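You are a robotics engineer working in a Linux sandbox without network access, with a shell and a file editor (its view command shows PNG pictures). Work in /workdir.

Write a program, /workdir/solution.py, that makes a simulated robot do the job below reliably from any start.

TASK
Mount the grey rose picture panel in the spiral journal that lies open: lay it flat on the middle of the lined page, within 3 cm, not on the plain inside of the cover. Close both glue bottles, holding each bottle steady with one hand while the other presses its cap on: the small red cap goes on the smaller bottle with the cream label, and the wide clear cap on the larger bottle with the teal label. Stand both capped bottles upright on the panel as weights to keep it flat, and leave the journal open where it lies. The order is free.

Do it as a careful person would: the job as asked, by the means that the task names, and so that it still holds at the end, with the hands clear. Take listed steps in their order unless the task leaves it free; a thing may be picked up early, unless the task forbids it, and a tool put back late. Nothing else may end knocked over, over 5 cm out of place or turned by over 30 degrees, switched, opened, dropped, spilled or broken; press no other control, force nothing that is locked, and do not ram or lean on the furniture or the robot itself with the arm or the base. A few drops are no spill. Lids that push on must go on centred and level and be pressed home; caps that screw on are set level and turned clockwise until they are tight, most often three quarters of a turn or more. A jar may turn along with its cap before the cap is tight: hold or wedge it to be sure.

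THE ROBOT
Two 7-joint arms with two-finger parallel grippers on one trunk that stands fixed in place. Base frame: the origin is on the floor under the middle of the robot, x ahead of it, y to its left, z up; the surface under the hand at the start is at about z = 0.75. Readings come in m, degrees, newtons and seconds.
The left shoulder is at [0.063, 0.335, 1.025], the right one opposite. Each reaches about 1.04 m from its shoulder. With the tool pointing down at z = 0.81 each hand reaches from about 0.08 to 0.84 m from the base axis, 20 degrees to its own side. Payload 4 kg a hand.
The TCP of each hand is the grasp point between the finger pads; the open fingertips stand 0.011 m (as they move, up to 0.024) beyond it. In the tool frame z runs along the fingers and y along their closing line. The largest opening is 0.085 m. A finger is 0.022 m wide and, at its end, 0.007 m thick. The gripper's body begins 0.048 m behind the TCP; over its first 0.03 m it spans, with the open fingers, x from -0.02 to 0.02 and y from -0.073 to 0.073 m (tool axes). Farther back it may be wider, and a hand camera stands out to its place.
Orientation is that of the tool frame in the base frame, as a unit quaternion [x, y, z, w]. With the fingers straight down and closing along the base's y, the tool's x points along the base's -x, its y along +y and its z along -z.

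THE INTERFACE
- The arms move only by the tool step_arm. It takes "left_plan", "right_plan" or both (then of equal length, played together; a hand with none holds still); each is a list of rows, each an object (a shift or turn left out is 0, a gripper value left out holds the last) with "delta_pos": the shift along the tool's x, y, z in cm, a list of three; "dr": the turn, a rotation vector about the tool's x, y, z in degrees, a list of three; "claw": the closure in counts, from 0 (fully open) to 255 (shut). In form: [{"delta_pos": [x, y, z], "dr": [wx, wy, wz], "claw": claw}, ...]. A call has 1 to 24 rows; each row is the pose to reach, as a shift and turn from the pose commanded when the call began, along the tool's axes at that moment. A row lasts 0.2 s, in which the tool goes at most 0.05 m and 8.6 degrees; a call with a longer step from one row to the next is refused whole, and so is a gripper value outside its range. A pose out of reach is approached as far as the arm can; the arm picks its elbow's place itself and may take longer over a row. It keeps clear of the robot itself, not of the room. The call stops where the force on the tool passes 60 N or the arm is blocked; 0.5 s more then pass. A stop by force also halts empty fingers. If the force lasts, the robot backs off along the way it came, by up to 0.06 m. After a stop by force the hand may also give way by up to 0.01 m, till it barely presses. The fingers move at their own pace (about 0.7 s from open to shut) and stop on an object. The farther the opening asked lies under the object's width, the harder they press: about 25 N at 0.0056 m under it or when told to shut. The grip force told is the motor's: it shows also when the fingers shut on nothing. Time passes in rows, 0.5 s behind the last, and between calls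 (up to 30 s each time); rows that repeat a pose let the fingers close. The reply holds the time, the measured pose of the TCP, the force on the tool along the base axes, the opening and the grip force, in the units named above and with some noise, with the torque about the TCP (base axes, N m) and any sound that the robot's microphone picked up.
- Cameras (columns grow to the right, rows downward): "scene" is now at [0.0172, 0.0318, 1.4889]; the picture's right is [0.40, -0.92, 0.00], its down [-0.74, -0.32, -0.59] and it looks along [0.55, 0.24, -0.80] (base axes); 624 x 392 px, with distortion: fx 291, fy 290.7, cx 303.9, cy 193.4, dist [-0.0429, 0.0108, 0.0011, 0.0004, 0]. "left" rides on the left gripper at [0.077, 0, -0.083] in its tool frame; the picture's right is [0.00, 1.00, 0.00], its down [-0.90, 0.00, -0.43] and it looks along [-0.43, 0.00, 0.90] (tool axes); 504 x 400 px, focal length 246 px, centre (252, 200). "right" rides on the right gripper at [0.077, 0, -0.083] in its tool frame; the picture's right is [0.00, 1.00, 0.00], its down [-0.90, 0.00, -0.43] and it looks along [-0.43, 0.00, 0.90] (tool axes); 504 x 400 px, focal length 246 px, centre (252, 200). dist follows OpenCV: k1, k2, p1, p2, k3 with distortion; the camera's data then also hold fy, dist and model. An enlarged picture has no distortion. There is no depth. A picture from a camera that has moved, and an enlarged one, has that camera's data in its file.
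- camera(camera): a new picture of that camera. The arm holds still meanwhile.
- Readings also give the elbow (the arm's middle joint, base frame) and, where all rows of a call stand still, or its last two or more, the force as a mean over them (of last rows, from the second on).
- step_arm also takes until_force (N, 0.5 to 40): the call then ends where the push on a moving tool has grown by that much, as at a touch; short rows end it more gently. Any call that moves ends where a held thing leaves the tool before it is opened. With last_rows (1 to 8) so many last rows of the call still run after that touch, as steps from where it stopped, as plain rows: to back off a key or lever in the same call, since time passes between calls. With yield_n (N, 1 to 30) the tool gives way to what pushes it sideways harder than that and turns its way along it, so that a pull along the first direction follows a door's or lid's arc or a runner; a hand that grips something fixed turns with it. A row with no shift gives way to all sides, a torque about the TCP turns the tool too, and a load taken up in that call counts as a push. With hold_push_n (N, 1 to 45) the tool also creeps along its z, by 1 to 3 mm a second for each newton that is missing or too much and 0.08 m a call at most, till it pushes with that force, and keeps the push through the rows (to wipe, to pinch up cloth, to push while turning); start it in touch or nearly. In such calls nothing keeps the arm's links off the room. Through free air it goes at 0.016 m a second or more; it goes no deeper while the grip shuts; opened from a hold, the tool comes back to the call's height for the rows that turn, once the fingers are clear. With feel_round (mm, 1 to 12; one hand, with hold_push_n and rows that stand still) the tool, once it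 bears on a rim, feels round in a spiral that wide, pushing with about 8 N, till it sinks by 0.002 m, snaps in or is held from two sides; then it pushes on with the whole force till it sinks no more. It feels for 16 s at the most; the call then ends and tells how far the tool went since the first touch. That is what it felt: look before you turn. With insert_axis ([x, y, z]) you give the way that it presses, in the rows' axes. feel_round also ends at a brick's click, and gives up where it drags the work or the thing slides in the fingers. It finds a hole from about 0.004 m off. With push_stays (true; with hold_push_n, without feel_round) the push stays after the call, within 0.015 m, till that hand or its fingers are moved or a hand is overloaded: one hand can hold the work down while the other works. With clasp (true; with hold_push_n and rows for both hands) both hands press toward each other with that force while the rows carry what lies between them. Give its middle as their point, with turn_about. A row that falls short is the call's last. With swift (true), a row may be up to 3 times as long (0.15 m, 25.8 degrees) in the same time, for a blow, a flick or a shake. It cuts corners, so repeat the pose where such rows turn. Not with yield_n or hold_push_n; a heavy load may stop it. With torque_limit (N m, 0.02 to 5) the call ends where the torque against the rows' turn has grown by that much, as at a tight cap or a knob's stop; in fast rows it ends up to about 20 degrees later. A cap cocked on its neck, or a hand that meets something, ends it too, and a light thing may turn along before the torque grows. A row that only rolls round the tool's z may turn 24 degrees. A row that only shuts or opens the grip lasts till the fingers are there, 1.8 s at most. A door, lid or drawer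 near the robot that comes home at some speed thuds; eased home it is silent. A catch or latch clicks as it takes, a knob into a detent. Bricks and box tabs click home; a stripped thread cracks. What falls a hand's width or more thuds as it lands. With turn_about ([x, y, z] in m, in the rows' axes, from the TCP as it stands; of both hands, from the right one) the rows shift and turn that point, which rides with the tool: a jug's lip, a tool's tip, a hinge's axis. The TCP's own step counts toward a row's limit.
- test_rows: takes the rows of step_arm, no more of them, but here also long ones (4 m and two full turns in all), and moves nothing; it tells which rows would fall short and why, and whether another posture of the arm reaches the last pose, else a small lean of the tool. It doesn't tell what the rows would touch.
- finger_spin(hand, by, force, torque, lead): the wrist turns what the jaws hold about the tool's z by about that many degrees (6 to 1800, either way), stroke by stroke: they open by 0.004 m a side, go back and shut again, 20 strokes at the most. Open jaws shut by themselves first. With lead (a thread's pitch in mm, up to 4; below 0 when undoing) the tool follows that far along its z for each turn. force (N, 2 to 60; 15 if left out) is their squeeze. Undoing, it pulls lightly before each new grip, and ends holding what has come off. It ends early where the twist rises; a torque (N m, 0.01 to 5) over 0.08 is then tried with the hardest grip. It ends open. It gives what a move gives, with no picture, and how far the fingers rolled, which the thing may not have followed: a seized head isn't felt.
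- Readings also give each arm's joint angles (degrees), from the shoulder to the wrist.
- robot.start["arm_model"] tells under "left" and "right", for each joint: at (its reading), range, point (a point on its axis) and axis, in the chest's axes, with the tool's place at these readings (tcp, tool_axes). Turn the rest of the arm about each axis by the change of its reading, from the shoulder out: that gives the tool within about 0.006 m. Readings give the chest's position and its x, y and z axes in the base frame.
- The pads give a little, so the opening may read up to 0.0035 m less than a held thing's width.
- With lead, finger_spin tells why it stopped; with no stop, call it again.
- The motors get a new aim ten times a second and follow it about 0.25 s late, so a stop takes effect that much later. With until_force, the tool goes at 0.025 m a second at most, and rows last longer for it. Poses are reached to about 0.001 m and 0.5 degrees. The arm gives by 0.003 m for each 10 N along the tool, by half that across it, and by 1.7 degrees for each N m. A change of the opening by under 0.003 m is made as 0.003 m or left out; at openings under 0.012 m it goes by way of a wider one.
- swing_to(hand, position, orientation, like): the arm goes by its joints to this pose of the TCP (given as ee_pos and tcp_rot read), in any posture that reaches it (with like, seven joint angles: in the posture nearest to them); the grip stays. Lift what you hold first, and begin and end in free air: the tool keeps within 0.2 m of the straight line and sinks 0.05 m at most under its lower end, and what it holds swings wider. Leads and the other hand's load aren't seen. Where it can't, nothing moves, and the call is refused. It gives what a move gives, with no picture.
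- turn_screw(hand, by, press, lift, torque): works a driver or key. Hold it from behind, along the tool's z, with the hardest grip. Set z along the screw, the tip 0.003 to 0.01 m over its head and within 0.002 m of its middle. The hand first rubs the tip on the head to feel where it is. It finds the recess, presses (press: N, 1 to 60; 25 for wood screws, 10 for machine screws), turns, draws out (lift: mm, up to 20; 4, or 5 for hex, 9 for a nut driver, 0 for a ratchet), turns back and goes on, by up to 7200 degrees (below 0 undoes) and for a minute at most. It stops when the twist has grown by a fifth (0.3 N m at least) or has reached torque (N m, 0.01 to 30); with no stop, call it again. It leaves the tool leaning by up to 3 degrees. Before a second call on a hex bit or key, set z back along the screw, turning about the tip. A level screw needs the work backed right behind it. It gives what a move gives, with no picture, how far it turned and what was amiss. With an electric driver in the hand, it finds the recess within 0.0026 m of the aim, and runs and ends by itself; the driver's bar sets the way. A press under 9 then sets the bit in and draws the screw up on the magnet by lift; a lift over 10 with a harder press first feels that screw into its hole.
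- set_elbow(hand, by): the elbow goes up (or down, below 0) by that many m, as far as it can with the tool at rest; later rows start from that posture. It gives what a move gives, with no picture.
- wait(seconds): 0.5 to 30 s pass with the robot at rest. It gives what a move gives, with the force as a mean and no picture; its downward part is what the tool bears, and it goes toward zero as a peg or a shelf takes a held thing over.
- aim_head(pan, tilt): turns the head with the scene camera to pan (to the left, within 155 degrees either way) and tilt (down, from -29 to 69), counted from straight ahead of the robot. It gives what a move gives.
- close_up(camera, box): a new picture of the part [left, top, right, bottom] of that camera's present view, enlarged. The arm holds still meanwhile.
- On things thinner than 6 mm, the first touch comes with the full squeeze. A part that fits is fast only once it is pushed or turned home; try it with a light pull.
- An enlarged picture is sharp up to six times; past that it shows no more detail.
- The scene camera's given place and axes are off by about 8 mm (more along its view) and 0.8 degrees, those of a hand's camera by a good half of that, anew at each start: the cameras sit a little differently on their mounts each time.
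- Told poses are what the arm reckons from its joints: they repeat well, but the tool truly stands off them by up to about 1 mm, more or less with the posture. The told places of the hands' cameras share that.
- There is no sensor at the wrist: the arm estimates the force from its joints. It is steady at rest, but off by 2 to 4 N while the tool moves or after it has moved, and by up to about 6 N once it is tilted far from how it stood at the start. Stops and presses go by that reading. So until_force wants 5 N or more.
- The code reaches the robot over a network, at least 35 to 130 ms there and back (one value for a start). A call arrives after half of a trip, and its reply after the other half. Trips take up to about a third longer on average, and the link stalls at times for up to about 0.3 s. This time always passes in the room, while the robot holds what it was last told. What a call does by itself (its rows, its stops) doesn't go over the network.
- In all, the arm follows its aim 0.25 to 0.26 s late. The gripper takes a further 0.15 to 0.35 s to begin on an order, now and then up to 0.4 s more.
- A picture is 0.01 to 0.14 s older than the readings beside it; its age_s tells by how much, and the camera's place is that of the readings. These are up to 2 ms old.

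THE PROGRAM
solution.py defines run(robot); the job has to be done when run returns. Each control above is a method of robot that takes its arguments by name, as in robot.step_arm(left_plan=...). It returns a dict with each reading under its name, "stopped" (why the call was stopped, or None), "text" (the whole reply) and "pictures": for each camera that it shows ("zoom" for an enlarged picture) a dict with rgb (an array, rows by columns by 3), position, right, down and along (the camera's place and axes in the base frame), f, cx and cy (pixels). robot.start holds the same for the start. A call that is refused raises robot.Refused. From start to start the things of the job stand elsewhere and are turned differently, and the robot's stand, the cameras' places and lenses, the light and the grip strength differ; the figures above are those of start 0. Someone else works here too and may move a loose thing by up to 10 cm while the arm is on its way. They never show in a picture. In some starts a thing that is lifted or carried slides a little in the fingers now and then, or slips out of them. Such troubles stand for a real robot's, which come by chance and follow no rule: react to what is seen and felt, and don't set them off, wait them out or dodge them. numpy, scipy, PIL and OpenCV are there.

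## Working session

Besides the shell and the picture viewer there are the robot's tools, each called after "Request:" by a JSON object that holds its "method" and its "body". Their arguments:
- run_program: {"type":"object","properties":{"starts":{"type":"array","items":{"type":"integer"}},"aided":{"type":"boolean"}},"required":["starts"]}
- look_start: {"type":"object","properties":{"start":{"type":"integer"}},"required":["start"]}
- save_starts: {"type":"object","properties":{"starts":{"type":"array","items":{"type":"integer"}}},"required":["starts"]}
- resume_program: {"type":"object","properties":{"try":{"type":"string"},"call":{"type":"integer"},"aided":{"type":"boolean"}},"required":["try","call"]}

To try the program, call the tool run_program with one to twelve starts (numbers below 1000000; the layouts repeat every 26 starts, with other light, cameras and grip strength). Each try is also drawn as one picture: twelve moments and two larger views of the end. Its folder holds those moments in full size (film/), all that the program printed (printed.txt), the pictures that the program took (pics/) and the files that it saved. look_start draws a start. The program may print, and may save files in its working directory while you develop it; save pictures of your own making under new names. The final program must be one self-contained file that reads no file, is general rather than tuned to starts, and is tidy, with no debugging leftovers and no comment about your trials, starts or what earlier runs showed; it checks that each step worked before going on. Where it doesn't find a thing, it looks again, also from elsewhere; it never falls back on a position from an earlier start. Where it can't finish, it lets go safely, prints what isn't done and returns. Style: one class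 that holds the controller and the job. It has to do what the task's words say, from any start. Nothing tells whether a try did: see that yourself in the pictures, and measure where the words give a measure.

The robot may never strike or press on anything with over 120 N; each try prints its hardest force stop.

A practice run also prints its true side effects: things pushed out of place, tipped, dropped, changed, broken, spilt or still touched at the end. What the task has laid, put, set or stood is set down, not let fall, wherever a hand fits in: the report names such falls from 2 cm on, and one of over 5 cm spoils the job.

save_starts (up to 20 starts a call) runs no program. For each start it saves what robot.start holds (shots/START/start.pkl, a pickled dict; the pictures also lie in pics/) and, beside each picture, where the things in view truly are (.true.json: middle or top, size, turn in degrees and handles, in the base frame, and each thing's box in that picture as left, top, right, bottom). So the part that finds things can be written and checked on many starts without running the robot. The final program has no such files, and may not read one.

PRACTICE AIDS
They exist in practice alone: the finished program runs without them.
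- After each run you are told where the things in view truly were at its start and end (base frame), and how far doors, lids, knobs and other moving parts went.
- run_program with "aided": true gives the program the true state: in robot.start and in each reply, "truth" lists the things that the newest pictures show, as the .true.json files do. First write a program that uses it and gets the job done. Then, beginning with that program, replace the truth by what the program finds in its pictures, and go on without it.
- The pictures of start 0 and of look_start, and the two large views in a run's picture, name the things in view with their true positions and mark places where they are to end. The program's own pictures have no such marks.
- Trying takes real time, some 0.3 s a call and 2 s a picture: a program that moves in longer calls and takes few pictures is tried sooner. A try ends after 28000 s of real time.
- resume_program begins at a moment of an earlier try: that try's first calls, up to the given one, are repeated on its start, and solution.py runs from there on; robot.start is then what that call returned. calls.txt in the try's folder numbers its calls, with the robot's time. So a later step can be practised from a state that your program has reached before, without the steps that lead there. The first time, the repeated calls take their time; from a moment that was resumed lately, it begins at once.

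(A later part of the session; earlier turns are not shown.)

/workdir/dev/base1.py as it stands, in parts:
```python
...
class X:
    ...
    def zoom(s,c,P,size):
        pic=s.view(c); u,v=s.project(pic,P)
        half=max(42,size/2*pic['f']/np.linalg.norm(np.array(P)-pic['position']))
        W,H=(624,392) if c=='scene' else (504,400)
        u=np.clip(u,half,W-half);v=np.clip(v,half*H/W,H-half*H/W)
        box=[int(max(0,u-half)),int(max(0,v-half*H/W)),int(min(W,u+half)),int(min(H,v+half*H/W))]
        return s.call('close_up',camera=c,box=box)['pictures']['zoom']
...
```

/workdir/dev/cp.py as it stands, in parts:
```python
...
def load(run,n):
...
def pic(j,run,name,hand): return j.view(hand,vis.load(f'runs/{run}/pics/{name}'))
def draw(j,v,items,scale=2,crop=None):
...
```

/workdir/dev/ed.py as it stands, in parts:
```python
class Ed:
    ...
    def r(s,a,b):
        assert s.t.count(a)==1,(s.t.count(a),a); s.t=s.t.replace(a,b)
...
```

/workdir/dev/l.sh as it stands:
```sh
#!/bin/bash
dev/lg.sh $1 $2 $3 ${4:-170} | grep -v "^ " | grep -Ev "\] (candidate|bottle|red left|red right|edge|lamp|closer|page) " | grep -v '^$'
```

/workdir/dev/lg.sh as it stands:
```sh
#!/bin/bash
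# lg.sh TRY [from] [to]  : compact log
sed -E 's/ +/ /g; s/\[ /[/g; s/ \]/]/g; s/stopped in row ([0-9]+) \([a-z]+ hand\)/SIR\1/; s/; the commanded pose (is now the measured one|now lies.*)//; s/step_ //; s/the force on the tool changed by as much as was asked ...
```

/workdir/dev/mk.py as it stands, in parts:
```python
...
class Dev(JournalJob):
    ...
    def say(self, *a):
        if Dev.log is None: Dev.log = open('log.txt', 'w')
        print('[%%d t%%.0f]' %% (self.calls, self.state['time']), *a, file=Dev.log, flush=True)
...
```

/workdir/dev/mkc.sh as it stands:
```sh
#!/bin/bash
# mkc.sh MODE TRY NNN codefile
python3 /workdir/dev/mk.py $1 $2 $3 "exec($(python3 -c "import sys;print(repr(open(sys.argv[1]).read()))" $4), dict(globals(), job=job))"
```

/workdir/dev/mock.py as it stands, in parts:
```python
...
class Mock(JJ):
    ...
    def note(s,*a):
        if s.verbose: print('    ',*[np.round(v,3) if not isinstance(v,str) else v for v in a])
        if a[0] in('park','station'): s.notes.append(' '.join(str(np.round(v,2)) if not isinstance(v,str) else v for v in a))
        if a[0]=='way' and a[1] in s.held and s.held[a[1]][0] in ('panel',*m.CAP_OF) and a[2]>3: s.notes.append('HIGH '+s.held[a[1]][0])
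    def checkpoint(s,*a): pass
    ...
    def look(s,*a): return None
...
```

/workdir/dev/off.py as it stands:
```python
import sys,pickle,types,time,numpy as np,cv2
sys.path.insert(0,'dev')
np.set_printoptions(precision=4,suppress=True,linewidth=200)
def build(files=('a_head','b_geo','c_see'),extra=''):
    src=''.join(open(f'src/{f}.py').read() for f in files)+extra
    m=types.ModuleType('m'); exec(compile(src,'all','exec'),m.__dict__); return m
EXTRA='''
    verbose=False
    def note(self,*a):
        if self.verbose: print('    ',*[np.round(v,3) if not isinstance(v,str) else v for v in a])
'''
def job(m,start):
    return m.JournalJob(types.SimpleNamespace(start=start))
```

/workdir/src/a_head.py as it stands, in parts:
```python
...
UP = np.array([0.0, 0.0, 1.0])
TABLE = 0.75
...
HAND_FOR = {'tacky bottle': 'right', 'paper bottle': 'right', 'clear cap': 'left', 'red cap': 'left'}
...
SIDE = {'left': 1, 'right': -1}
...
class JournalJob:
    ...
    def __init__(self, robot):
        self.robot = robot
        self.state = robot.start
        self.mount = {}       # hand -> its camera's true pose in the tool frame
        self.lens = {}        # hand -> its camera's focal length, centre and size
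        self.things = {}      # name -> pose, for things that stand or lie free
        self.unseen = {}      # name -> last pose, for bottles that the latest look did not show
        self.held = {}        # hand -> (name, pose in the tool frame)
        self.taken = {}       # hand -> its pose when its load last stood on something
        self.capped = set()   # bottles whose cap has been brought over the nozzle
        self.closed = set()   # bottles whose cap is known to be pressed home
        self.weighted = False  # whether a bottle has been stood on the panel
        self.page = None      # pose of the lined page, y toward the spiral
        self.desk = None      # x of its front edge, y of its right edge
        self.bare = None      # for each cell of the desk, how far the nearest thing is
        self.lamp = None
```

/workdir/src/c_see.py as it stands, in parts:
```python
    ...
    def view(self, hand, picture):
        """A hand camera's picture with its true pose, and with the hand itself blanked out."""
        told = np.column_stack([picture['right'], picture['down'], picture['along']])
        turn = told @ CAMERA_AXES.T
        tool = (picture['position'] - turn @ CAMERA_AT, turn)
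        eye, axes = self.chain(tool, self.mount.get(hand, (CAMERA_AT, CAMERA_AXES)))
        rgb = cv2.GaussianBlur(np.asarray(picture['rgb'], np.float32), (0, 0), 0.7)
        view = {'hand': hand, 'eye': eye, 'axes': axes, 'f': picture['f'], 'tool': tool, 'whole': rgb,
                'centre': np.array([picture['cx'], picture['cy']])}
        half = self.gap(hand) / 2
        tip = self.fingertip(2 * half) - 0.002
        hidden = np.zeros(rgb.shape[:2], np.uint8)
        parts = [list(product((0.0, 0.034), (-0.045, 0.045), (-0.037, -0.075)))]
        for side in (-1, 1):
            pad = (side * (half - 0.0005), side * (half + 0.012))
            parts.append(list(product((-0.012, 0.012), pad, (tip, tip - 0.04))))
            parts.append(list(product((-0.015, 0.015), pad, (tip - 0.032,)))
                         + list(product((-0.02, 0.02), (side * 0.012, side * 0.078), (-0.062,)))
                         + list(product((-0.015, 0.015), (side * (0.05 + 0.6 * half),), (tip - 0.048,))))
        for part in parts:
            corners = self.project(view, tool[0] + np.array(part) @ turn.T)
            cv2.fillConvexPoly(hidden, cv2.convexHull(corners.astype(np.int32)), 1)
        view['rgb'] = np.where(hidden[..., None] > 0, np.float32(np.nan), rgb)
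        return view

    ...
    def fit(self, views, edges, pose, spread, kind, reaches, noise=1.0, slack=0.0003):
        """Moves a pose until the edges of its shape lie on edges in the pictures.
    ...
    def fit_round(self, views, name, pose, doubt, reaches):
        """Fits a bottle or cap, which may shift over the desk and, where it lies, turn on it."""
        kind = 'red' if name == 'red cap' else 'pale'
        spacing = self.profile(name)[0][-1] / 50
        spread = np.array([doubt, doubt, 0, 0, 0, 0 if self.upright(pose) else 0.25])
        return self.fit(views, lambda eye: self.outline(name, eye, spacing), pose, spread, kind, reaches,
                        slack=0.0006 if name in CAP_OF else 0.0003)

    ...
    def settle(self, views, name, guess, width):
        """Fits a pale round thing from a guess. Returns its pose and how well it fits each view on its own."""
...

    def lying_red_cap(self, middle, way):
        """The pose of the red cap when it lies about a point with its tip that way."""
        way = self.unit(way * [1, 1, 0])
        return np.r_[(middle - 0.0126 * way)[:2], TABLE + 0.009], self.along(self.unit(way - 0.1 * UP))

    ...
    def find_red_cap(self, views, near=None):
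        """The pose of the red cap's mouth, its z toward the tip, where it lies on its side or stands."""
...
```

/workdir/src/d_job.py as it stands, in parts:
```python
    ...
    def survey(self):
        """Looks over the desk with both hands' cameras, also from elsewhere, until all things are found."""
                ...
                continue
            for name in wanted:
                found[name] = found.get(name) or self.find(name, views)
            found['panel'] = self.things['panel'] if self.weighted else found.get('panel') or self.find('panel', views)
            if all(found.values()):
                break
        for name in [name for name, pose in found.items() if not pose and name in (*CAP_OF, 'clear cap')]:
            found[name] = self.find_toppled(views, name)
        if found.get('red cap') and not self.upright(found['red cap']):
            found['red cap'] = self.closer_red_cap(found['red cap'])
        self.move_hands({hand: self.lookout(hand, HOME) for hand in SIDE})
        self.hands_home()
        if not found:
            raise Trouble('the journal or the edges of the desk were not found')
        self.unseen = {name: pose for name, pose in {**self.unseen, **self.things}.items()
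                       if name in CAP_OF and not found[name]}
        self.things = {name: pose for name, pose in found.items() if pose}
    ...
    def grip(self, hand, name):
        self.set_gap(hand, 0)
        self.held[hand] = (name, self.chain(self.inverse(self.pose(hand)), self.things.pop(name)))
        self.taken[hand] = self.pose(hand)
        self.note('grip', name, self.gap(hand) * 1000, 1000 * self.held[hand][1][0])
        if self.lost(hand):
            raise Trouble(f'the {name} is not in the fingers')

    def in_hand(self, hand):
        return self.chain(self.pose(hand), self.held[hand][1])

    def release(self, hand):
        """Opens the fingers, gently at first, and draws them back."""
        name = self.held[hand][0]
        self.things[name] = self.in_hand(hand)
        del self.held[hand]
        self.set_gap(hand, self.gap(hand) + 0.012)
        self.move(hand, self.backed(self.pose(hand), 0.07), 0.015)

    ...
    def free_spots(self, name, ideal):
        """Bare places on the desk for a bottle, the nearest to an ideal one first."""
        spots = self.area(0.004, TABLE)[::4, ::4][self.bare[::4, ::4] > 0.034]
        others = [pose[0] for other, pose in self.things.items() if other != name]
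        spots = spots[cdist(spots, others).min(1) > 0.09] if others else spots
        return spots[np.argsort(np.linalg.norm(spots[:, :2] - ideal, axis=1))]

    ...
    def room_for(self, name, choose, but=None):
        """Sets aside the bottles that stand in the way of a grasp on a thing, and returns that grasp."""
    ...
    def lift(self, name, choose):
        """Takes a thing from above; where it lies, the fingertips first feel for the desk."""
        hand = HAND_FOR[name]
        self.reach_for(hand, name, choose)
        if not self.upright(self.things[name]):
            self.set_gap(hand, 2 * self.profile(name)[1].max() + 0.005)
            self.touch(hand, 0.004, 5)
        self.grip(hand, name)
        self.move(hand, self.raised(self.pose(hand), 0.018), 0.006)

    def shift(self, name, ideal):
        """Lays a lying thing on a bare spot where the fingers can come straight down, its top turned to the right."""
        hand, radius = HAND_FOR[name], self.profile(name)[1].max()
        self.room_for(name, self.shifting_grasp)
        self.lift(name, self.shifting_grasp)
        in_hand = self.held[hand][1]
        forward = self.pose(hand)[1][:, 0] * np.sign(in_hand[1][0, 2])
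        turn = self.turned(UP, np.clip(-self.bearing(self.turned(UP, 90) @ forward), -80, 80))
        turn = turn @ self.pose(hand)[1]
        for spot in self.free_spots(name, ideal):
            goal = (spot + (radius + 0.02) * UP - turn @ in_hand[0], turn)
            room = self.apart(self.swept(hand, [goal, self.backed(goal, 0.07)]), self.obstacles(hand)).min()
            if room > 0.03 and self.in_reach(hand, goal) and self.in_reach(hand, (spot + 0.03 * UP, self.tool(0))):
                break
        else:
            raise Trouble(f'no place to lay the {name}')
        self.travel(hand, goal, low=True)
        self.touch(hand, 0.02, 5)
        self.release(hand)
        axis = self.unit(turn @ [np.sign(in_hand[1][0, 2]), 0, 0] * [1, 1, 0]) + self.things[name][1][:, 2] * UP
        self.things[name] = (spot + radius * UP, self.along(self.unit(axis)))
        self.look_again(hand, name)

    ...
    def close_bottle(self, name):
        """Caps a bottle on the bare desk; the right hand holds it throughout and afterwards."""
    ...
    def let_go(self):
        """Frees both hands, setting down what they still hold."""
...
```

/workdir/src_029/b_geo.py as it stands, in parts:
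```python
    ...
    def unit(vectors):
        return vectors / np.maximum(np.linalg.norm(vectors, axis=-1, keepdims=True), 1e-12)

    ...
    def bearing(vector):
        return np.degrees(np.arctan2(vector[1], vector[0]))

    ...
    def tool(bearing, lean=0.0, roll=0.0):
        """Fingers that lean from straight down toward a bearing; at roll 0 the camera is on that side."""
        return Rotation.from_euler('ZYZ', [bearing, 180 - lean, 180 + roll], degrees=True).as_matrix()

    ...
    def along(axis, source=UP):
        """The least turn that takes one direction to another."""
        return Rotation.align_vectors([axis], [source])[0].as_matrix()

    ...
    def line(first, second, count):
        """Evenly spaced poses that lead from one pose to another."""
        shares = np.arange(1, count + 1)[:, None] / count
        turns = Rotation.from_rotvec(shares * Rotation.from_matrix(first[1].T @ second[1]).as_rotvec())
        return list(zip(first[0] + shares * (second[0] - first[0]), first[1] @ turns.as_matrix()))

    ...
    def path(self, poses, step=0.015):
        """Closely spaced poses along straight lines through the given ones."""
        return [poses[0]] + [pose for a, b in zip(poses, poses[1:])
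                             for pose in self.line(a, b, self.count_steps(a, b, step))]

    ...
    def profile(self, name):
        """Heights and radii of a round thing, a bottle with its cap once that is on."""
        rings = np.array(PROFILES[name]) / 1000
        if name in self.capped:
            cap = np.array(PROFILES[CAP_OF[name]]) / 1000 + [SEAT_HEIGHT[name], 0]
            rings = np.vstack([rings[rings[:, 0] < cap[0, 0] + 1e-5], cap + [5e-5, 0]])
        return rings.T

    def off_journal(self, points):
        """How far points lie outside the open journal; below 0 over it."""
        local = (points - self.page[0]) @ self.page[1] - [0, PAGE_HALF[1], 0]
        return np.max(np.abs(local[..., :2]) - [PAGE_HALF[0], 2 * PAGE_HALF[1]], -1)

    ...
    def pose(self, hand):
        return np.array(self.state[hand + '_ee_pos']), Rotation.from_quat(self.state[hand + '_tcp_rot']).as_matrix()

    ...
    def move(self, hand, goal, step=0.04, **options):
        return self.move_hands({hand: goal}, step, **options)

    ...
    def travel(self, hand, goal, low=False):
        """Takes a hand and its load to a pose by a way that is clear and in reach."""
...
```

```bash
cd /workdir && cat > /tmp/e.py <<'EOF'
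import sys; sys.path.insert(0,'dev')
from ed import Ed
with Ed('a_head') as e:
    e.r("""        self.capped = set()""","""        self.handled = set()  # names of all things that have been in the fingers
        self.capped = set()""")
with Ed('b_geo') as e:
    pass
with Ed('a_head') as e:
    pass
import re
s=open('/workdir/src/b_geo.py').read()
s=s.replace('''    def off_journal(self, points):''','''    def resting(self, name, spot, axis):
        """The pose of a round thing that rests on the desk, its foot or mouth over a spot and its top along an axis."""
        heights, radii = self.profile(name)
        return np.r_[spot[:2], TABLE + np.max(radii * np.hypot(*axis[:2]) - heights * axis[2])], self.along(axis)

    def off_journal(self, points):''')
open('/workdir/src/b_geo.py','w').write(s)
with Ed('c_see') as e:
    e.r('''    def lying_red_cap(self, middle, way):''','''    def closer_clear_cap(self, pose):
        """Tells from enlarged pictures whether the clear cap stands on its mouth or lies on its skirt or its top."""
        middle = pose[0] + 0.012 * pose[1][:, 2]
        views = [self.look(hand, middle, 0.1) for hand in SIDE]
        self.checkpoint('clear', views)
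        axes = [UP] + [self.tool(bearing, lean)[:, 2] for bearing, lean in product(range(0, 360, 45), (88, 65))]
        fits = [self.settle(views, 'clear cap', self.resting('clear cap', middle - 0.012 * axis, axis), 0.003)
                for axis in axes]
        return max(fits, key=lambda fit: fit[1])[0]

    def lying_red_cap(self, middle, way):''')
with Ed('d_job') as e:
    e.r("""        if found.get('red cap') and""","""        if found.get('clear cap') and 'clear cap' in self.handled:
            found['clear cap'] = self.closer_clear_cap(found['clear cap'])
        if found.get('red cap') and""")
    e.r("""        self.taken[hand] = self.pose(hand)
        self.note('grip'""","""        self.taken[hand] = self.pose(hand)
        self.handled.add(name)
        self.note('grip'""")
    e.r("self.things[name] = (spot + radius * UP, self.along(self.unit(axis)))","self.things[name] = self.resting(name, spot, self.unit(axis))")
    e.r("""        hand, radius = HAND_FOR[name], self.profile(name)[1].max()
        self.room_for(name, self.shifting_grasp)""","""        hand = HAND_FOR[name]
        self.room_for(name, self.shifting_grasp)""")
    e.r("""        for spot in self.free_spots(name, ideal):
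            goal = (spot + (radius + 0.02) * UP - turn @ in_hand[0], turn)""","""        for spot in self.free_spots(name, ideal):
            goal = (self.resting(name, spot, turn @ in_hand[1][:, 2])[0] + 0.02 * UP - turn @ in_hand[0], turn)""")
EOF
grep -n "def off_journal" src/*.py; python3 /tmp/e.py; grep -n "def resting" src/*.py; python3 dev/mock.py 'range(26)' '[None]' | grep -c OK;  sed -n '/def shift(/,/def panel_frame/p' src/d_job.py
```

```text
src/b_geo.py:80:    def off_journal(self, points):
src/b_geo.py:80:    def resting(self, name, spot, axis):
26
    def shift(self, name, ideal):
        """Lays a lying thing on a bare spot where the fingers can come straight down, its top turned to the right."""
        hand = HAND_FOR[name]
        self.room_for(name, self.shifting_grasp)
        self.lift(name, self.shifting_grasp)
        in_hand = self.held[hand][1]
        forward = self.pose(hand)[1][:, 0] * np.sign(in_hand[1][0, 2])
        turn = self.turned(UP, np.clip(-self.bearing(self.turned(UP, 90) @ forward), -80, 80))
        turn = turn @ self.pose(hand)[1]
        for spot in self.free_spots(name, ideal):
            goal = (self.resting(name, spot, turn @ in_hand[1][:, 2])[0] + 0.02 * UP - turn @ in_hand[0], turn)
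            room = self.apart(self.swept(hand, [goal, self.backed(goal, 0.07)]), self.obstacles(hand)).min()
            if room > 0.03 and self.in_reach(hand, goal) and self.in_reach(hand, (spot + 0.03 * UP, self.tool(0))):
                break
        else:
            raise Trouble(f'no place to lay the {name}')
        self.travel(hand, goal, low=True)
        self.touch(hand, 0.02, 5)
        self.release(hand)
        axis = self.unit(turn @ [np.sign(in_hand[1][0, 2]), 0, 0] * [1, 1, 0]) + self.things[name][1][:, 2] * UP
        self.things[name] = self.resting(name, spot, self.unit(axis))
        self.look_again(hand, name)

    # ------------------------------------------------------------------ the panel

    def panel_frame(self):
```

```bash
cd /workdir && for r in 026_start60 026_start59 026_start53 026_start44; do grep "\] survey" runs/$r/log.txt | head -2 | cut -c1-220; ls runs/$r | grep step | tr '\n' ' '; echo; done
```

```text
[14 t25] survey [0.411 0.25  0.766] tacky bottle [ 0.651 -0.048  0.75 ] paper bottle [ 0.545 -0.225  0.75 ] clear cap [0.519 0.099 0.75 ] red cap [0.812 0.193 0.759] panel [0.369 0.001 0.751]
[82 t131] survey [0.411 0.25  0.766] tacky bottle [ 0.651 -0.047  0.75 ] paper bottle [ 0.546 -0.225  0.75 ] clear cap [0.519 0.099 0.75 ] red cap [0.811 0.185 0.759] panel [0.412 0.254 0.767]
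cp_014_step.pkl cp_082_step.pkl cp_159_step.pkl 
[16 t29] survey [0.459 0.295 0.766] tacky bottle [0.749 0.158 0.75 ] paper bottle [0.903 0.085 0.75 ] clear cap [0.568 0.149 0.75 ] red cap [0.86  0.236 0.759] panel [ 0.53  -0.078  0.751]
[84 t126] survey [0.46  0.296 0.766] tacky bottle [0.749 0.158 0.75 ] paper bottle [0.903 0.084 0.75 ] clear cap [0.568 0.148 0.75 ] red cap [0.86  0.236 0.759] panel [0.461 0.297 0.767]
cp_016_step.pkl cp_084_step.pkl cp_158_step.pkl 
[15 t26] survey [0.412 0.251 0.766] tacky bottle [ 0.788 -0.004  0.75 ] paper bottle [ 0.471 -0.007  0.75 ] clear cap [0.519 0.1   0.75 ] red cap [0.815 0.191 0.759] panel [ 0.418 -0.355  0.751]
[90 t154] survey [0.412 0.251 0.766] tacky bottle [ 0.788 -0.004  0.75 ] paper bottle [0.687 0.027 0.75 ] clear cap [0.519 0.1   0.75 ] red cap [0.809 0.187 0.759] panel [0.414 0.248 0.767]
cp_015_step.pkl cp_090_step.pkl cp_166_step.pkl 
[15 t25] survey [0.415 0.2   0.766] tacky bottle [0.717 0.028 0.75 ] paper bottle [ 0.681 -0.037  0.75 ] clear cap [0.522 0.048 0.75 ] red cap [0.816 0.135 0.759] panel [ 0.349 -0.364  0.751]
[80 t111] survey [0.415 0.2   0.766] tacky bottle [0.717 0.028 0.75 ] paper bottle [ 0.682 -0.038  0.75 ] clear cap [0.522 0.048 0.75 ] red cap [0.816 0.136 0.759] panel [0.419 0.202 0.767]
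cp_015_step.pkl cp_080_step.pkl cp_173_step.pkl 
```

```bash
cd /workdir && cat > /tmp/c.py <<'EOF'
cap='clear cap'
job.handled=set()
job.lift(cap, job.cap_grasp)
spot = job.page[0] + [0.14, -0.2, 0]
job.move('left', (job.pose('left')[0] + [0,0,0.1], job.pose('left')[1]))
job.travel('left', (np.r_[spot[:2], TABLE + 0.08], job.tool(-10, 70)), low=True)
job.move('left', (np.r_[spot[:2], TABLE + 0.05], job.tool(-10, 70)), 0.01)
job.release('left')
job.survey()
job.say('FOUND', job.things.get(cap), [t for k, t in job.truth.items() if 'clear' in k])
job.close_bottle('tacky bottle')
job.let_go()
job.survey()
raise Stop
EOF
dev/mkc.sh stop 026_start60 014 /tmp/c.py
```

```text
resume at call 14
1653 lines
```

Request:
{"method": "resume_program", "body": {"try": "026_start60", "call": 14, "aided": true}}

```text
start 60: the program ran to its end; ended at 251 s after 141 calls; force stops 0; side effects: none; picture: runs/033_start60/film.png
truly, at the start (base frame, m): rose picture panel middle [0.365, 0.004, 0.751], turned -90.0 degrees; first chipboard page of the brown journal middle [0.41, 0.252, 0.765], turned to -0.0 degrees (shut 0.0, open 180.0); paper glue bottle middle [0.545, -0.227, 0.806], turned 0.0 degrees; tacky glue bottle middle [0.654, -0.045, 0.815], turned 161.0 degrees; second chipboard page of the brown journal middle [0.411, 0.252, 0.762], turned to -0.0 degrees (shut 0.0, open 180.0); third chipboard page of the brown journal middle [0.411, 0.252, 0.76], turned to -0.0 degrees (shut 0.0, open 180.0); fourth chipboard page of the brown journal middle [0.41, 0.252, 0.758], turned to -0.0 degrees (shut 0.0, open 180.0); fifth chipboard page of the brown journal middle [0.411, 0.252, 0.756], turned to -0.0 degrees (shut 0.0, open 180.0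); sixth chipboard page of the brown journal middle [0.411, 0.252, 0.753], turned to -0.0 degrees (shut 0.0, open 180.0); brown spiral journal middle [0.412, 0.26, 0.761], turned -102.0 degrees; clear glue cap middle [0.52, 0.1, 0.767], turned -90.0 degrees; bone folder middle [0.595, -0.133, 0.752], turned 82.0 degrees; pencil middle [0.575, -0.32, 0.754], turned -87.0 degrees; brown journal cover middle [0.442, 0.401, 0.751], turned to 180.0 degrees (shut 0.0, open 180.0)
truly, at the end (base frame, m): rose picture panel middle [0.365, 0.004, 0.751], turned -90.0 degrees; first chipboard page of the brown journal middle [0.41, 0.252, 0.765], turned to -0.0 degrees (shut 0.0, open 180.0); paper glue bottle middle [0.545, -0.227, 0.806], turned 0.0 degrees; tacky glue bottle middle [0.522, -0.004, 0.815], turned 141.0 degrees; brown journal cover middle [0.442, 0.401, 0.751], turned to 180.0 degrees (shut 0.0, open 180.0); second chipboard page of the brown journal middle [0.411, 0.252, 0.762], turned to -0.0 degrees (shut 0.0, open 180.0); fourth chipboard page of the brown journal middle [0.41, 0.252, 0.758], turned to -0.0 degrees (shut 0.0, open 180.0); pencil middle [0.575, -0.32, 0.754], turned -87.0 degrees; brown spiral journal middle [0.412, 0.26, 0.761], turned -102.0 degrees; ivory paper rosebud middle [0.706, 0.274, 0.757], turned -12.0 degrees; card sheet middle [0.709, 0.511, 0.752], its own corners [[0.567, 0.618, 0.752], [0.572, 0.398, 0.752], [0.852, 0.404, 0.752], [0.847, 0.624, 0.752]], 100% lying open; small pale pink paper rose middle [0.728, 0.278, 0.759], turned -120.0 degrees; small pale pink paper rose middle [0.716, 0.249, 0.759], turned 89.0 degrees; small pale pink paper rose middle [0.747, 0.288, 0.764], turned 119.0 degrees; bone folder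 middle [0.595, -0.133, 0.752], turned 82.0 degrees; pale pink paper rosebud middle [0.739, 0.258, 0.758], turned 155.0 degrees
truly, parts that move: first chipboard page of the brown journal turns from 0 (shut) to 180 (open) degrees: -0 at the start, -0 to -0 on the way, -0 at the end; second chipboard page of the brown journal turns from 0 (shut) to 180 (open) degrees: -0 at the start, -0 to -0 on the way, -0 at the end; third chipboard page of the brown journal turns from 0 (shut) to 180 (open) degrees: -0 at the start, -0 to -0 on the way, -0 at the end; fourth chipboard page of the brown journal turns from 0 (shut) to 180 (open) degrees: -0 at the start, -0 to -0 on the way, -0 at the end; fifth chipboard page of the brown journal turns from 0 (shut) to 180 (open) degrees: -0 at the start, -0 to -0 on the way, -0 at the end; sixth chipboard page of the brown journal turns from 0 (shut) to 180 (open) degrees: -0 at the start, -0 to -0 on the way, -0 at the end; brown journal cover turns from 0 (shut) to 180 (open) degrees: 180 at the start, 180 to 180 on the way, 180 at the end; lamp shade turns from -35 (shut) to 20 (open) degrees: 0 at the start, 0 to 0 on the way, 0 at the end
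stopped for debugging
calls 155 time 250.8
```

```bash
cd /workdir && dev/l.sh 033_start60 50 160 200 | grep -v toppled | grep -vE "t[0-9]+\] (left|right) .*gap 0.08[45]" | grep -v checkpoint | cut -c1-190;  grep -A3 FOUND runs/033_start60/log.txt | cut -c1-400
```

```text
[56 t91] survey [0.412 0.252 0.766] tacky bottle [0.651 -0.048 0.75] paper bottle [0.545 -0.225 0.75] clear cap [0.563 0.031 0.77] red cap [0.812 0.193 0.759] panel [0.37 0.001 0.751]
[56 t91] FOUND (array([0.563, 0.031, 0.77]), array([[0.305, 0.718, -0.626],
[57 t93] left [0.459 0.399 1.08] q [-12 13 -3 85 1 82 9] F [0.8, -1.8, -2.6] gap 0.046 
[58 t93] way left 3
[59 t96] left [0.541 0.056 0.952] q [16 33 -20 83 10 57 9] F [0.1, -1.2, 0.5] gap 0.046 
[60 t97] left [0.539 0.056 0.884] q [16 37 -19 89 12 46 8] F [0.6, -1.2, 0.2] gap 0.046 
[61 t97] again clear cap [3.64 3.646 0.] 0.862
[62 t98] left [0.546 0.046 0.822] q [24 42 -10 91 11 38 -9] F [-1.3, -1.1, -2.2] gap 0.046 
[63 t98] again clear cap [0.465 0.329 0.] 0.872
[64 t100] left [0.553 0.044 0.783] q [25 46 -9 91 12 33 -10] F [-0.8, -2.0, -1.8] gap 0.046 
[65 t101] left [0.553 0.044 0.783] q [25 46 -9 91 12 33 -10] F [-0.7, -1.8, -1.8] gap 0.036 
[66 t103] left [0.553 0.044 0.775] q [25 47 -8 91 12 32 -10] F [-1.2, -1.3, -2.3] gap 0.036 SIR5: touch
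[67 t104] left [0.553 0.044 0.776] q [25 47 -8 91 12 32 -10] F [0.2, -1.8, 0.6] gap 0.0268 
[67 t104] grip clear cap 26.8 [15.325 0.919 8.116]
[68 t106] left [0.553 0.044 0.793] q [25 46 -9 91 12 35 -10] F [-0.4, -1.6, -2.4] gap 0.0268 H[0 0 1]/118 
[69 t106] way left 2
[70 t109] left [0.668 0.094 0.796] q [33 59 18 60 -6 60 -72] F [0.6, -1.6, -0.5] gap 0.0268 H[-1 0 0]/118 
[71 t111] left [0.669 0.093 0.776] q [33 60 17 60 -6 58 -72] F [-2.3, -0.8, -1.0] gap 0.0268 H[-1 -1 1]/118 SIR8: touch
[72 t113] left [0.669 0.093 0.776] q [33 60 17 60 -6 58 -72] F [-1.9, -1.0, -1.5] gap 0.0387 
[73 t114] left [0.66 0.084 0.844] q [34 55 18 58 -6 66 -73] F [-0.6, 0.9, -1.9] gap 0.0387 
[74 t114] again clear cap [0.535 -1.371 0.] 0.778
[75 t114] way left 3
[76 t116] left [0.66 0.084 0.954] q [34 50 19 47 -5 81 -72] F [0.5, -1.7, -0.6] gap 0.0387 
[77 t119] left [0.462 0.399 1.08] q [-1 13 11 85 -2 82 12] F [-2.1, -2.9, -1.4] gap 0.0387 
[79 t128] swing right [0.62 -0.1 1.03] q [-28 34 -44 120 44 -30 -5] F [0.1, -0.5, -1.1] gap 0.0852 
[80 t129] right [0.62 -0.1 1.03] q [-28 35 -44 120 44 -30 -5] F [0.1, -0.4, -1.0] gap 0.0705 
[81 t129] way right 3
[82 t133] right [0.651 -0.145 0.965] q [-28 63 -40 70 142 -68 -66] F [-1.6, -2.6, -0.3] gap 0.0705 
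[83 t134] right [0.652 -0.144 0.852] q [-28 74 -39 69 144 -63 -58] F [-1.7, -0.6, -1.3] gap 0.0705 
[84 t134] again tacky bottle [1.487 2.043 -0.] 0.86
[85 t136] right [0.652 -0.086 0.83] q [-23 76 -40 70 142 -57 -56] F [-2.7, -3.7, 1.0] gap 0.0705 
[86 t136] again tacky bottle [0.786 -0.96 -0.] 0.67
[87 t138] right [0.653 -0.05 0.816] q [-20 78 -41 70 142 -53 -56] F [-1.1, -2.4, -0.1] gap 0.0705 
[88 t140] right [0.653 -0.05 0.817] q [-20 78 -41 70 142 -53 -56] F [-1.1, -2.1, 0.3] gap 0.0416 
[88 t140] grip tacky bottle 41.6 [-61.248 0.454 26.115]
[88 t140] station [0.52 -0.006 0.75] 70
[89 t142] right [0.653 -0.05 0.856] q [-20 74 -40 72 140 -54 -58] F [-1.9, -2.1, -1.4] gap 0.0416 H[0 1 0]/0 
[90 t142] way right 3
[91 t144] right [0.621 0.007 0.856] q [-22 74 -52 91 128 -27 -46] F [-1.4, -1.4, -1.9] gap 0.0416 H[0 2 0]/0 
[92 t147] right [0.519 -0.01 0.856] q [-38 101 -84 120 134 24 -34] F [0.6, -1.1, -0.4] gap 0.0416 H[0 1 -1]/0 
[93 t150] elbow [0.394 -0.586 1.042] [-36.1 88.5 -72.3 120.5 170.4 15.1 -77.3]
[94 t153] right [0.52 -0.009 0.817] q [-38 99 -75 119 154 17 -52] F [-1.8, -1.0, 0.5] gap 0.0416 H[0 1 0]/0 SIR13: touch
[94 t153] down tacky bottle [1.559 0.241 0.414]
[95 t154] right [0.52 -0.009 0.817] q [-38 99 -75 119 154 17 -52] F [-1.8, -1.1, 0.6] gap 0.0532 
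[96 t156] right [0.496 -0.071 0.84] q [-48 93 -73 125 150 12 -50] F [-1.0, -2.6, -2.8] gap 0.0532 
[97 t157] right [0.497 -0.071 0.84] q [-48 93 -73 124 150 11 -50] F [-1.0, -2.5, -2.9] gap 0.0705 
[98 t157] way right 2
[99 t158] right [0.486 -0.097 0.851] q [-52 90 -72 126 148 8 -49] F [-1.3, -1.7, -1.2] gap 0.0705 
[100 t160] elbow [0.317 -0.663 1.049] [-51. 87.5 -69.1 126.5 174.6 6.6 -76.1]
[101 t160] again tacky bottle [0.328 2.125 -0.] 0.771
[102 t161] right [0.506 -0.042 0.831] q [-42 93 -71 122 165 13 -66] F [0.0, -2.6, -0.1] gap 0.0705 
[103 t161] again tacky bottle [0.37 -1.318 -0.] 0.605
[104 t163] right [0.52 -0.008 0.817] q [-37 99 -74 119 154 17 -53] F [-2.3, -2.6, 1.5] gap 0.0705 
[105 t165] right [0.519 -0.008 0.817] q [-37 99 -74 119 154 17 -53] F [-1.7, -2.5, -0.5] gap 0.0416 
[105 t165] grip tacky bottle 41.6 [-61.743 0.177 25.939]
[106 t166] left [0.461 0.4 1.08] q [-1 13 11 85 -2 82 13] F [0.4, -2.6, -1.9] gap 0.046 
[107 t166] way left 3
[108 t170] left [0.649 0.057 0.954] q [30 54 -14 44 32 87 91] F [-0.4, 0.6, -0.8] gap 0.046 
[109 t172] left [0.65 0.057 0.879] q [30 57 -13 51 33 78 86] F [0.2, -1.0, -1.6] gap 0.046 
[110 t172] again clear cap [-1.767 1.451 -0.] 0.718
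[111 t173] left [0.657 0.077 0.823] q [28 59 -12 56 34 70 85] F [-1.5, 1.6, -0.9] gap 0.046 
[112 t173] again clear cap [0.936 -0.026 0.] 0.866
[113 t175] left [0.667 0.09 0.786] q [27 62 -12 58 35 66 84] F [-0.6, -0.5, -2.1] gap 0.046 
[114 t176] left [0.667 0.09 0.786] q [27 62 -12 58 35 66 84] F [-0.3, 0.0, -1.5] gap 0.036 
[115 t178] left [0.668 0.09 0.777] q [27 62 -11 58 35 64 83] F [0.5, 0.0, -0.9] gap 0.036 SIR5: touch
[116 t179] left [0.668 0.089 0.777] q [27 63 -12 58 35 65 84] F [0.7, -0.9, -0.1] gap 0.0268 
[116 t179] grip clear cap 26.8 [-16.475 1.96 14.544]
[117 t180] left [0.667 0.09 0.794] q [27 62 -12 57 35 67 85] F [-1.1, -1.3, -2.2] gap 0.0268 H[2 -2 1]/116 
[118 t180] way left 3
[119 t183] left [0.604 0.095 0.856] q [-11 62 -42 63 1 68 109] F [-0.1, -3.2, -3.3] gap 0.0268 H[2 -1 1]/61 
[120 t186] left [0.47 0.03 0.917] q [-32 88 -63 90 -24 58 126] F [-0.7, -1.1, -3.9] gap 0.0268 H[2 0 0]/4 
[121 t188] elbow [0.438 0.45 1.164] [-16.7 71.1 -29.2 90.4 -57.2 77.7 150.4]
[122 t190] left [0.526 0.008 0.917] q [-12 74 -29 77 -58 82 142] F [-2.3, -0.6, -4.2] gap 0.0268 H[2 0 0]/4 
[123 t191] left [0.526 0.009 0.898] q [-12 76 -28 76 -57 81 144] F [-1.1, -3.6, -2.3] gap 0.0296 H[3 0 -1]/4 
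[124 t193] left [0.526 0.009 0.884] q [-12 78 -28 75 -57 81 145] F [-2.3, -2.3, -3.3] gap 0.0304 H[2 0 0]/4 SIR6: touch
[125 t195] left [0.526 0.009 0.872] q [-12 79 -28 75 -56 81 146] F [-4.0, -1.8, -0.9] gap 0.0304 H[2 0 -1]/4 SIR6: touch
[125 t195] touch [-1.611 -0.169 106.064]
[126 t197] left [0.525 0.009 0.87] q [-12 80 -28 74 -56 81 145] F [-5.6, -1.7, 0.4] gap 0.0304 H[2 0 0]/3 heard: snap | SIR10: touch
[126 t197] press [-2.365 -0.764 104.397] [-5.6 -1.7 0.4]
[127 t198] left [0.526 0.009 0.87] q [-12 80 -28 75 -56 80 146] F [-1.8, -3.7, -2.3] gap 0.0432 
[128 t200] left [0.547 0.076 0.868] q [-17 81 -26 69 -52 88 142] F [-1.0, -2.4, -3.7] gap 0.0432 
[129 t200] way left 3
[130 t202] left [0.547 0.076 1.004] q [-19 66 -30 75 -56 89 134] F [-1.6, -2.4, -2.4] gap 0.0432 
[131 t206] left [0.461 0.399 1.079] q [-9 13 1 85 -1 82 10] F [1.3, -0.7, -1.8] gap 0.0432 
[133 t210] right [0.52 -0.008 0.817] q [-37 99 -74 119 154 17 -52] F [-1.5, -1.8, -0.4] gap 0.0532 
[134 t212] right [0.498 -0.07 0.84] q [-47 93 -72 124 151 11 -51] F [0.7, -1.7, -1.5] gap 0.0532 
[135 t212] way right 2
[136 t214] right [0.497 -0.07 1.026] q [-50 60 -82 123 133 -4 -64] F [-0.8, -1.8, -3.0] gap 0.0532 
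[137 t221] swing right [0.46 -0.4 1.08] q [-13 13 -4 85 1 82 10] F [-1.7, -0.8, 2.2] gap 0.0532 
[142 t226] way left 2
[144 t236] swing right [0.46 -0.4 1.08] q [-11 13 -1 85 0 82 10] F [-0.7, -0.9, 2.3] gap 0.0852 
[153 t241] on journal tacky bottle 0.111
[153 t241] panel [0.367 0.001 0.751] 0.57 0.891
[155 t251] survey [0.41 0.25 0.766] tacky bottle [0.52 -0.006 0.75] paper bottle [0.545 -0.225 0.75] red cap [0.819 0.159 0.759] panel [0.369 0.001 0.751]
[56 t91] FOUND (array([0.563, 0.031, 0.77 ]), array([[ 0.305,  0.718, -0.626],
       [ 0.705,  0.273,  0.655],
       [ 0.641, -0.641, -0.423]])) [{'name': 'clear glue cap', 'centre': [0.555, 0.043, 0.763], 'size': [0.029, 0.031, 0.034], 'yaw': -30.0, 'tilt': 117, 'foot_top_z': [0.742, 0.784]}]
[57 t93]    step_ left [0.459 0.399 1.08 ] q [-12  13  -3  85   1  82   9] F [0.8, -1.8, -2.6] gap 0.046  
```

```bash
cd /workdir && grep -E "\] (red|closer)" runs/033_start60/log.txt | tail -22 | cut -c1-150; echo; grep -h "\] closer" runs/02[4-8]*/log.txt runs/03*/log.txt | awk '{a=$4;b=$5; if (b>a-0.15) print}' | head -40; grep -h "\] closer" runs/02[4-8]*/log.txt | wc -l; ls runs/033_start60/pics | tail -6
```

```text
[43 t65] red left [0.815 0.159 0.759] [-0.155  0.983 -0.1  ] 0.974 0.794
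[43 t65] red left [0.811 0.185 0.759] [ 0.197 -0.975 -0.1  ] 1.0 0.988
[43 t65] red left [0.812 0.175 0.75 ] [-0. -0.  1.] 0.736 0.114
[43 t65] red right [0.812 0.193 0.759] [ 0.193 -0.976 -0.1  ] 1.0 1.0
[43 t65] red right [0.816 0.17  0.759] [-0.108  0.989 -0.1  ] 1.0 0.762
[43 t65] red right [0.812 0.178 0.75 ] [-0.  0.  1.] 0.626 0.201
[55 t80] closer 0.114 0.125
[56 t91] survey [0.412 0.252 0.766] tacky bottle [ 0.651 -0.048  0.75 ] paper bottle [ 0.545 -0.225  0.75 ] clear cap [0.563 0.031 0.77 ] red cap [0.8
[153 t241] red left [0.819 0.156 0.759] [-0.299  0.949 -0.1  ] 0.944 0.567
[153 t241] red left [0.812 0.179 0.759] [ 0.289 -0.952 -0.1  ] 0.983 0.726
[153 t241] red left [0.813 0.169 0.75 ] [-0. -0.  1.] 0.441 0.056
[153 t241] red right [0.806 0.165 0.759] [ 0.128  0.987 -0.1  ] 0.642 0.276
[153 t241] red right [0.809 0.191 0.759] [-0.014 -0.995 -0.1  ] 0.735 0.272
[153 t241] red right [0.805 0.177 0.75 ] [-0.  0.  1.] 0.262 0.031
[153 t241] red left [0.816 0.159 0.759] [-0.171  0.98  -0.1  ] 0.904 0.649
[153 t241] red left [0.812 0.184 0.759] [ 0.205 -0.974 -0.1  ] 0.94 0.66
[153 t241] red left [0.813 0.174 0.75 ] [-0. -0.  1.] 0.537 0.11
[153 t241] red right [0.813 0.169 0.759] [-0.064  0.993 -0.1  ] 0.817 0.344
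[153 t241] red right [0.812 0.194 0.759] [ 0.048 -0.994 -0.1  ] 0.889 0.405
[153 t241] red right [0.812 0.178 0.75 ] [-0.  0.  1.] 0.444 0.116
[154 t241] closer 0.359 0.515
[155 t251] survey [0.41  0.25  0.766] tacky bottle [ 0.52  -0.006  0.75 ] paper bottle [ 0.545 -0.225  0.75 ] red cap [0.819 0.159 0.759] panel [0.369

[85 t132] closer 0.323 0.976
[15 t22] closer 0.312 0.951
[154 t237] closer 0.305 0.956
[177 t266] closer 0.365 0.956
[206 t295] closer 0.353 0.961
[236 t330] closer 0.289 0.961
[265 t358] closer 0.311 0.961
[294 t386] closer 0.418 0.951
[15 t22] closer 0.271 0.816
[82 t119] closer 0.378 0.292
[157 t236] closer 0.312 0.338
[182 t275] closer 0.261 0.311
[207 t309] closer 0.495 0.93
[15 t22] closer 0.296 0.233
[70 t117] closer 0.131 0.223
[211 t324] closer 0.456 0.971
[24 t34] closer 0.17 0.126
[104 t171] closer 0.408 0.277
[98 t123] closer 0.193 0.188
[23 t32] closer 0.028 0.072
[174 t256] closer 0.097 0.263
[15 t19] closer 0.095 0.179
[81 t114] closer 0.105 0.226
[164 t218] closer 0.099 0.161
[213 t285] closer 0.089 0.19
[282 t392] closer 0.11 0.363
[359 t507] closer 0.095 0.194
[396 t556] closer 0.257 0.117
[83 t122] closer 0.475 0.905
[15 t23] closer 0.38 0.458
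[13 t15] closer 0.301 0.27
[15 t21] closer 0.189 0.163
[88 t146] closer 0.184 0.163
[109 t156] closer 0.388 0.277
[178 t262] closer 0.364 0.255
[15 t24] closer 0.087 0.115
[84 t131] closer 0.15 0.151
[162 t253] closer 0.146 0.281
[15 t19] closer 0.12 0.287
[83 t124] closer 0.094 0.185
124
183_left.json
183_left.png
184_right.json
184_right.png
185_zoom.json
185_zoom.png
```

```bash
cd /workdir && cat > /tmp/t3.py <<'EOF'
import sys; sys.path.insert(0,'dev')
from cp import *
import re,json
out=[]
for run in sorted(glob.glob('runs/026*')+glob.glob('runs/028*')):
    run=run[5:]; L=[l for l in open(f'runs/{run}/log.txt') if '] closer' in l]
    l=L[0]; n=int(l[1:].split()[0]); print(run,l.strip())
    cps=sorted(glob.glob(f'runs/{run}/cp_*survey*')); k=int(cps[0].split('cp_')[1][:3])
    m,j,V,truth=load(run,k); j.verbose=False
    z=sorted(glob.glob(f'runs/{run}/pics/*zoom.png'))[0]
    v=pic(j,run,z.split('/')[-1],'left'); p=j.find_red_cap(V)
    mid=p[0]+0.0126*p[1][:,2]
    f=j.fit_round([v],'red cap',j.lying_red_cap(mid,p[1][:,2]),0.01,(0.004,0.002,0.0015))
    im=draw(j,v,[('red cap',f[0],(0,255,0))],1,200); cv2.putText(im,'%s %.2f'%(run[4:],f[1]),(2,14),0,0.5,(255,255,255),1); out.append(im)
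while len(out)%6: out.append(out[0]*0)
cv2.imwrite('/tmp/o.png',np.vstack([np.hstack(out[i:i+6]) for i in range(0,len(out),6)]))
EOF
python3 /tmp/t3.py
```

```text
026_start44 [14 t16] closer 0.947 0.194Traceback (most recent call last):
  File "/tmp/t3.py", line 11, in <module>
    v=pic(j,run,z.split('/')[-1],'left'); p=j.find_red_cap(V)
                                            ~~~~~~~~~~~~~~^^^
  File "all", line 822, in find_red_cap
  File "all", line 800, in red_blobs
  File "all", line 633, in area
TypeError: 'NoneType' object is not subscriptable
```

View /tmp/o.png

```text
The path /tmp/o.png does not exist. Please provide a valid path.
```

```bash
cd /workdir && sed -i "s/m,j,V,truth=load(run,k); j.verbose=False/m,j,V,truth=load(run,k); j.verbose=False; j.find_room(V)/" /tmp/t3.py && python3 /tmp/t3.py
```

```text
026_start44 [14 t16] closer 0.947 0.194
026_start52 [15 t19] closer 0.095 0.179
026_start53 [14 t16] closer 0.966 0.277
026_start54 [15 t21] closer 0.908 0.255
026_start55 [15 t18] closer 0.955 0.439
026_start56 [15 t22] closer 0.981 0.479
026_start57 [15 t21] closer 0.92 0.404
026_start58 [15 t23] closer 0.38 0.458
026_start59 [15 t20] closer 0.589 0.229
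026_start60 [13 t15] closer 0.301 0.27
028_start20 [15 t21] closer 0.189 0.163
028_start43 [15 t22] closer 0.976 0.274
028_start5 [15 t24] closer 0.087 0.115
028_start52 [15 t19] closer 0.12 0.287
028_start57 [15 t20] closer 0.925 0.38
028_start58 [15 t21] closer 0.45 0.326
```

View /tmp/o.png

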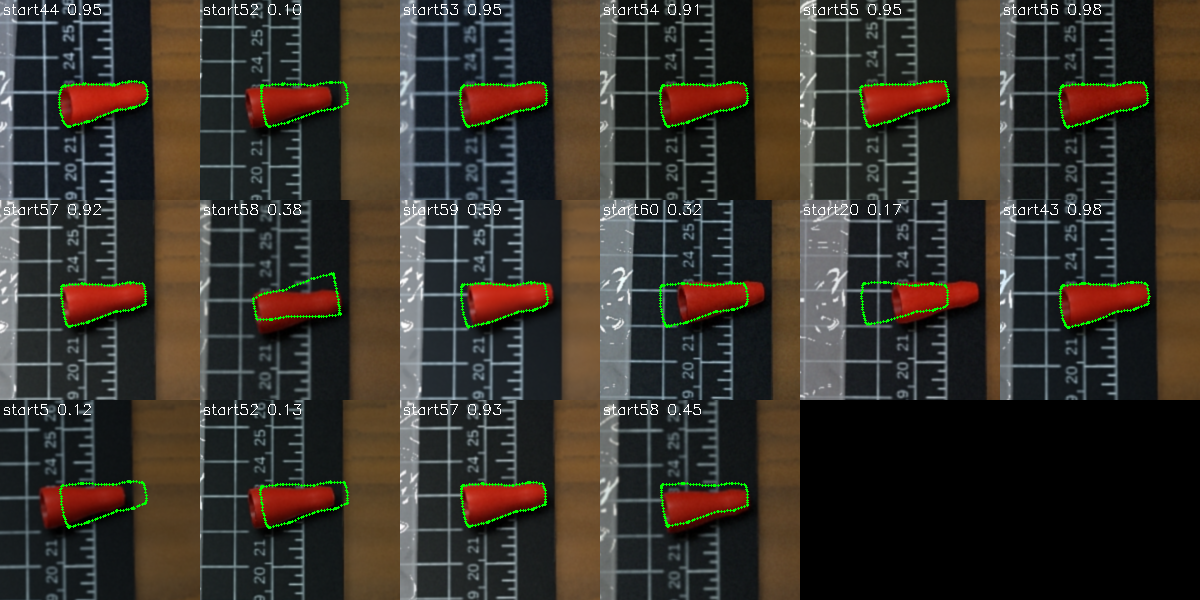

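```bash
cd /workdir && cat > /tmp/t3.py <<'EOF'
import sys; sys.path.insert(0,'dev')
from cp import *
import re,json
for run in sorted(glob.glob('runs/026*')+glob.glob('runs/028*')+glob.glob('runs/033*')):
    run=run[5:]; calls=open(f'runs/{run}/calls.txt').read().split('\n')
    L=[l for l in open(f'runs/{run}/log.txt') if '] closer' in l]
    cps=sorted(glob.glob(f'runs/{run}/cp_*step*')+glob.glob(f'runs/{run}/cp_*shifted*')); k=int(cps[0].split('cp_')[1][:3])
    m,j,V,truth=load(run,k); j.verbose=False; line=''
    log=[]; j.note=lambda *a: log.append(a)
    for z in sorted(glob.glob(f'runs/{run}/pics/*zoom.png')):
        d=json.load(open(z[:-3]+'json'))
        if not 1.0<d['position'][2]<1.25: continue
        v=pic(j,run,z.split('/')[-1],'left'); ray=v['axes'][:,2]; mid=v['eye']+ray*(0.757-v['eye'][2])/ray[2]
        c=np.array(v['rgb'].shape[1::-1])/2; ray=v['axes']@np.r_[(c-v['centre'])/v['f'],1]; mid=v['eye']+ray*(0.757-v['eye'][2])/ray[2]
        log.clear(); p=j.find_red_cap([v],mid)
        if log: line+=' | %s %s'%('-' if p is None else round(j.bearing(p[1][:,2])),[round(a[-1],2) for a in log][:3])
    print(run,line.replace('np.float64',''))
EOF
python3 /tmp/t3.py | cut -c1-330
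```

```text
026_start44  | -78 [(0.29), (1.0), (0.03)] | -78 [(0.29), (1.0), (0.03)] | -78 [(0.29), (1.0), (0.02)]
026_start52  | -78 [(0.27), (0.76), (0.0)] | -78 [(0.25), (0.74), (0.0)] | -78 [(0.25), (0.75), (0.01)] | -78 [(0.27), (0.75), (0.01)] | -78 [(0.26), (0.76), (0.01)] | -78 [(0.25), (0.82), (0.0)] | -73 [(0.68), (0.16), (0.17)]
026_start53  | -78 [(0.27), (0.99), (0.02)] | -78 [(0.25), (0.99), (0.05)] | -78 [(0.28), (0.99), (0.06)]
026_start54  | -78 [(0.28), (0.89), (0.03)] | -78 [(0.3), (0.88), (0.06)] | -78 [(0.29), (0.91), (0.05)] | -106 [(0.69), (0.17), (0.12)]
026_start55  | -78 [(0.28), (0.9), (0.05)] | -78 [(0.29), (0.89), (0.14)] | -78 [(0.27), (0.93), (0.09)]
026_start56  | -78 [(0.29), (0.98), (0.06)] | -78 [(0.28), (0.95), (0.05)] | -78 [(0.25), (0.97), (0.05)]
026_start57  | -78 [(0.28), (0.88), (0.0)] | -78 [(0.26), (0.87), (0.0)] | -78 [(0.26), (0.9), (0.0)] | -89 [(0.27), (0.9), (0.12)]
026_start58  | -78 [(0.29), (0.96), (0.01)] | -78 [(0.28), (0.93), (0.01)] | -78 [(0.25), (0.94), (0.01)] | -91 [(0.2), (0.82), (0.14)]
026_start59  | -78 [(0.27), (0.88), (0.0)] | -78 [(0.27), (0.86), (0.0)] | -78 [(0.28), (0.91), (0.0)]
026_start60  | -78 [(0.29), (0.86), (0.04)] | -79 [(0.3), (0.87), (0.1)] | -79 [(0.28), (0.89), (0.04)]
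028_start20  | -78 [(0.27), (0.99), (0.05)] | -78 [(0.26), (0.97), (0.06)] | -78 [(0.28), (1.0), (0.03)] | -84 [(0.17), (0.8), (0.08)]
028_start43  | -78 [(0.29), (0.99), (0.05)] | -78 [(0.27), (0.97), (0.03)] | -78 [(0.29), (0.97), (0.03)] | -78 [(0.29), (0.98), (0.03)] | -78 [(0.28), (0.99), (0.02)]
028_start5  | -77 [(0.26), (0.92), (0.0)] | -77 [(0.27), (0.92), (0.0)] | -77 [(0.29), (0.94), (0.0)]
028_start52  | -78 [(0.25), (0.75), (0.0)] | -78 [(0.25), (0.74), (0.0)] | -78 [(0.26), (0.75), (0.0)]
028_start57  | -78 [(0.21), (0.9), (0.0)] | -78 [(0.27), (0.88), (0.0)] | -78 [(0.28), (0.89), (0.0)]
028_start58  | -78 [(0.24), (0.93), (0.01)] | -78 [(0.27), (0.93), (0.01)] | -78 [(0.21), (0.93), (0.01)] | -93 [(0.2), (0.74), (0.13)] | -94 [(0.18), (0.78), (0.14)] | -94 [(0.12), (0.49), (0.11)] | -94 [(0.54), (0.14), (0.09)] | -94 [(0.17), (0.5), (0.08)] | -94 [(0.07), (0.51), (0.08)] | -94 [(0.18), (0.51), (0.09)] | -94 [(0
033_start60  | -78 [(0.17), (0.68), (0.02)] | -79 [(0.29), (0.88), (0.05)]
```

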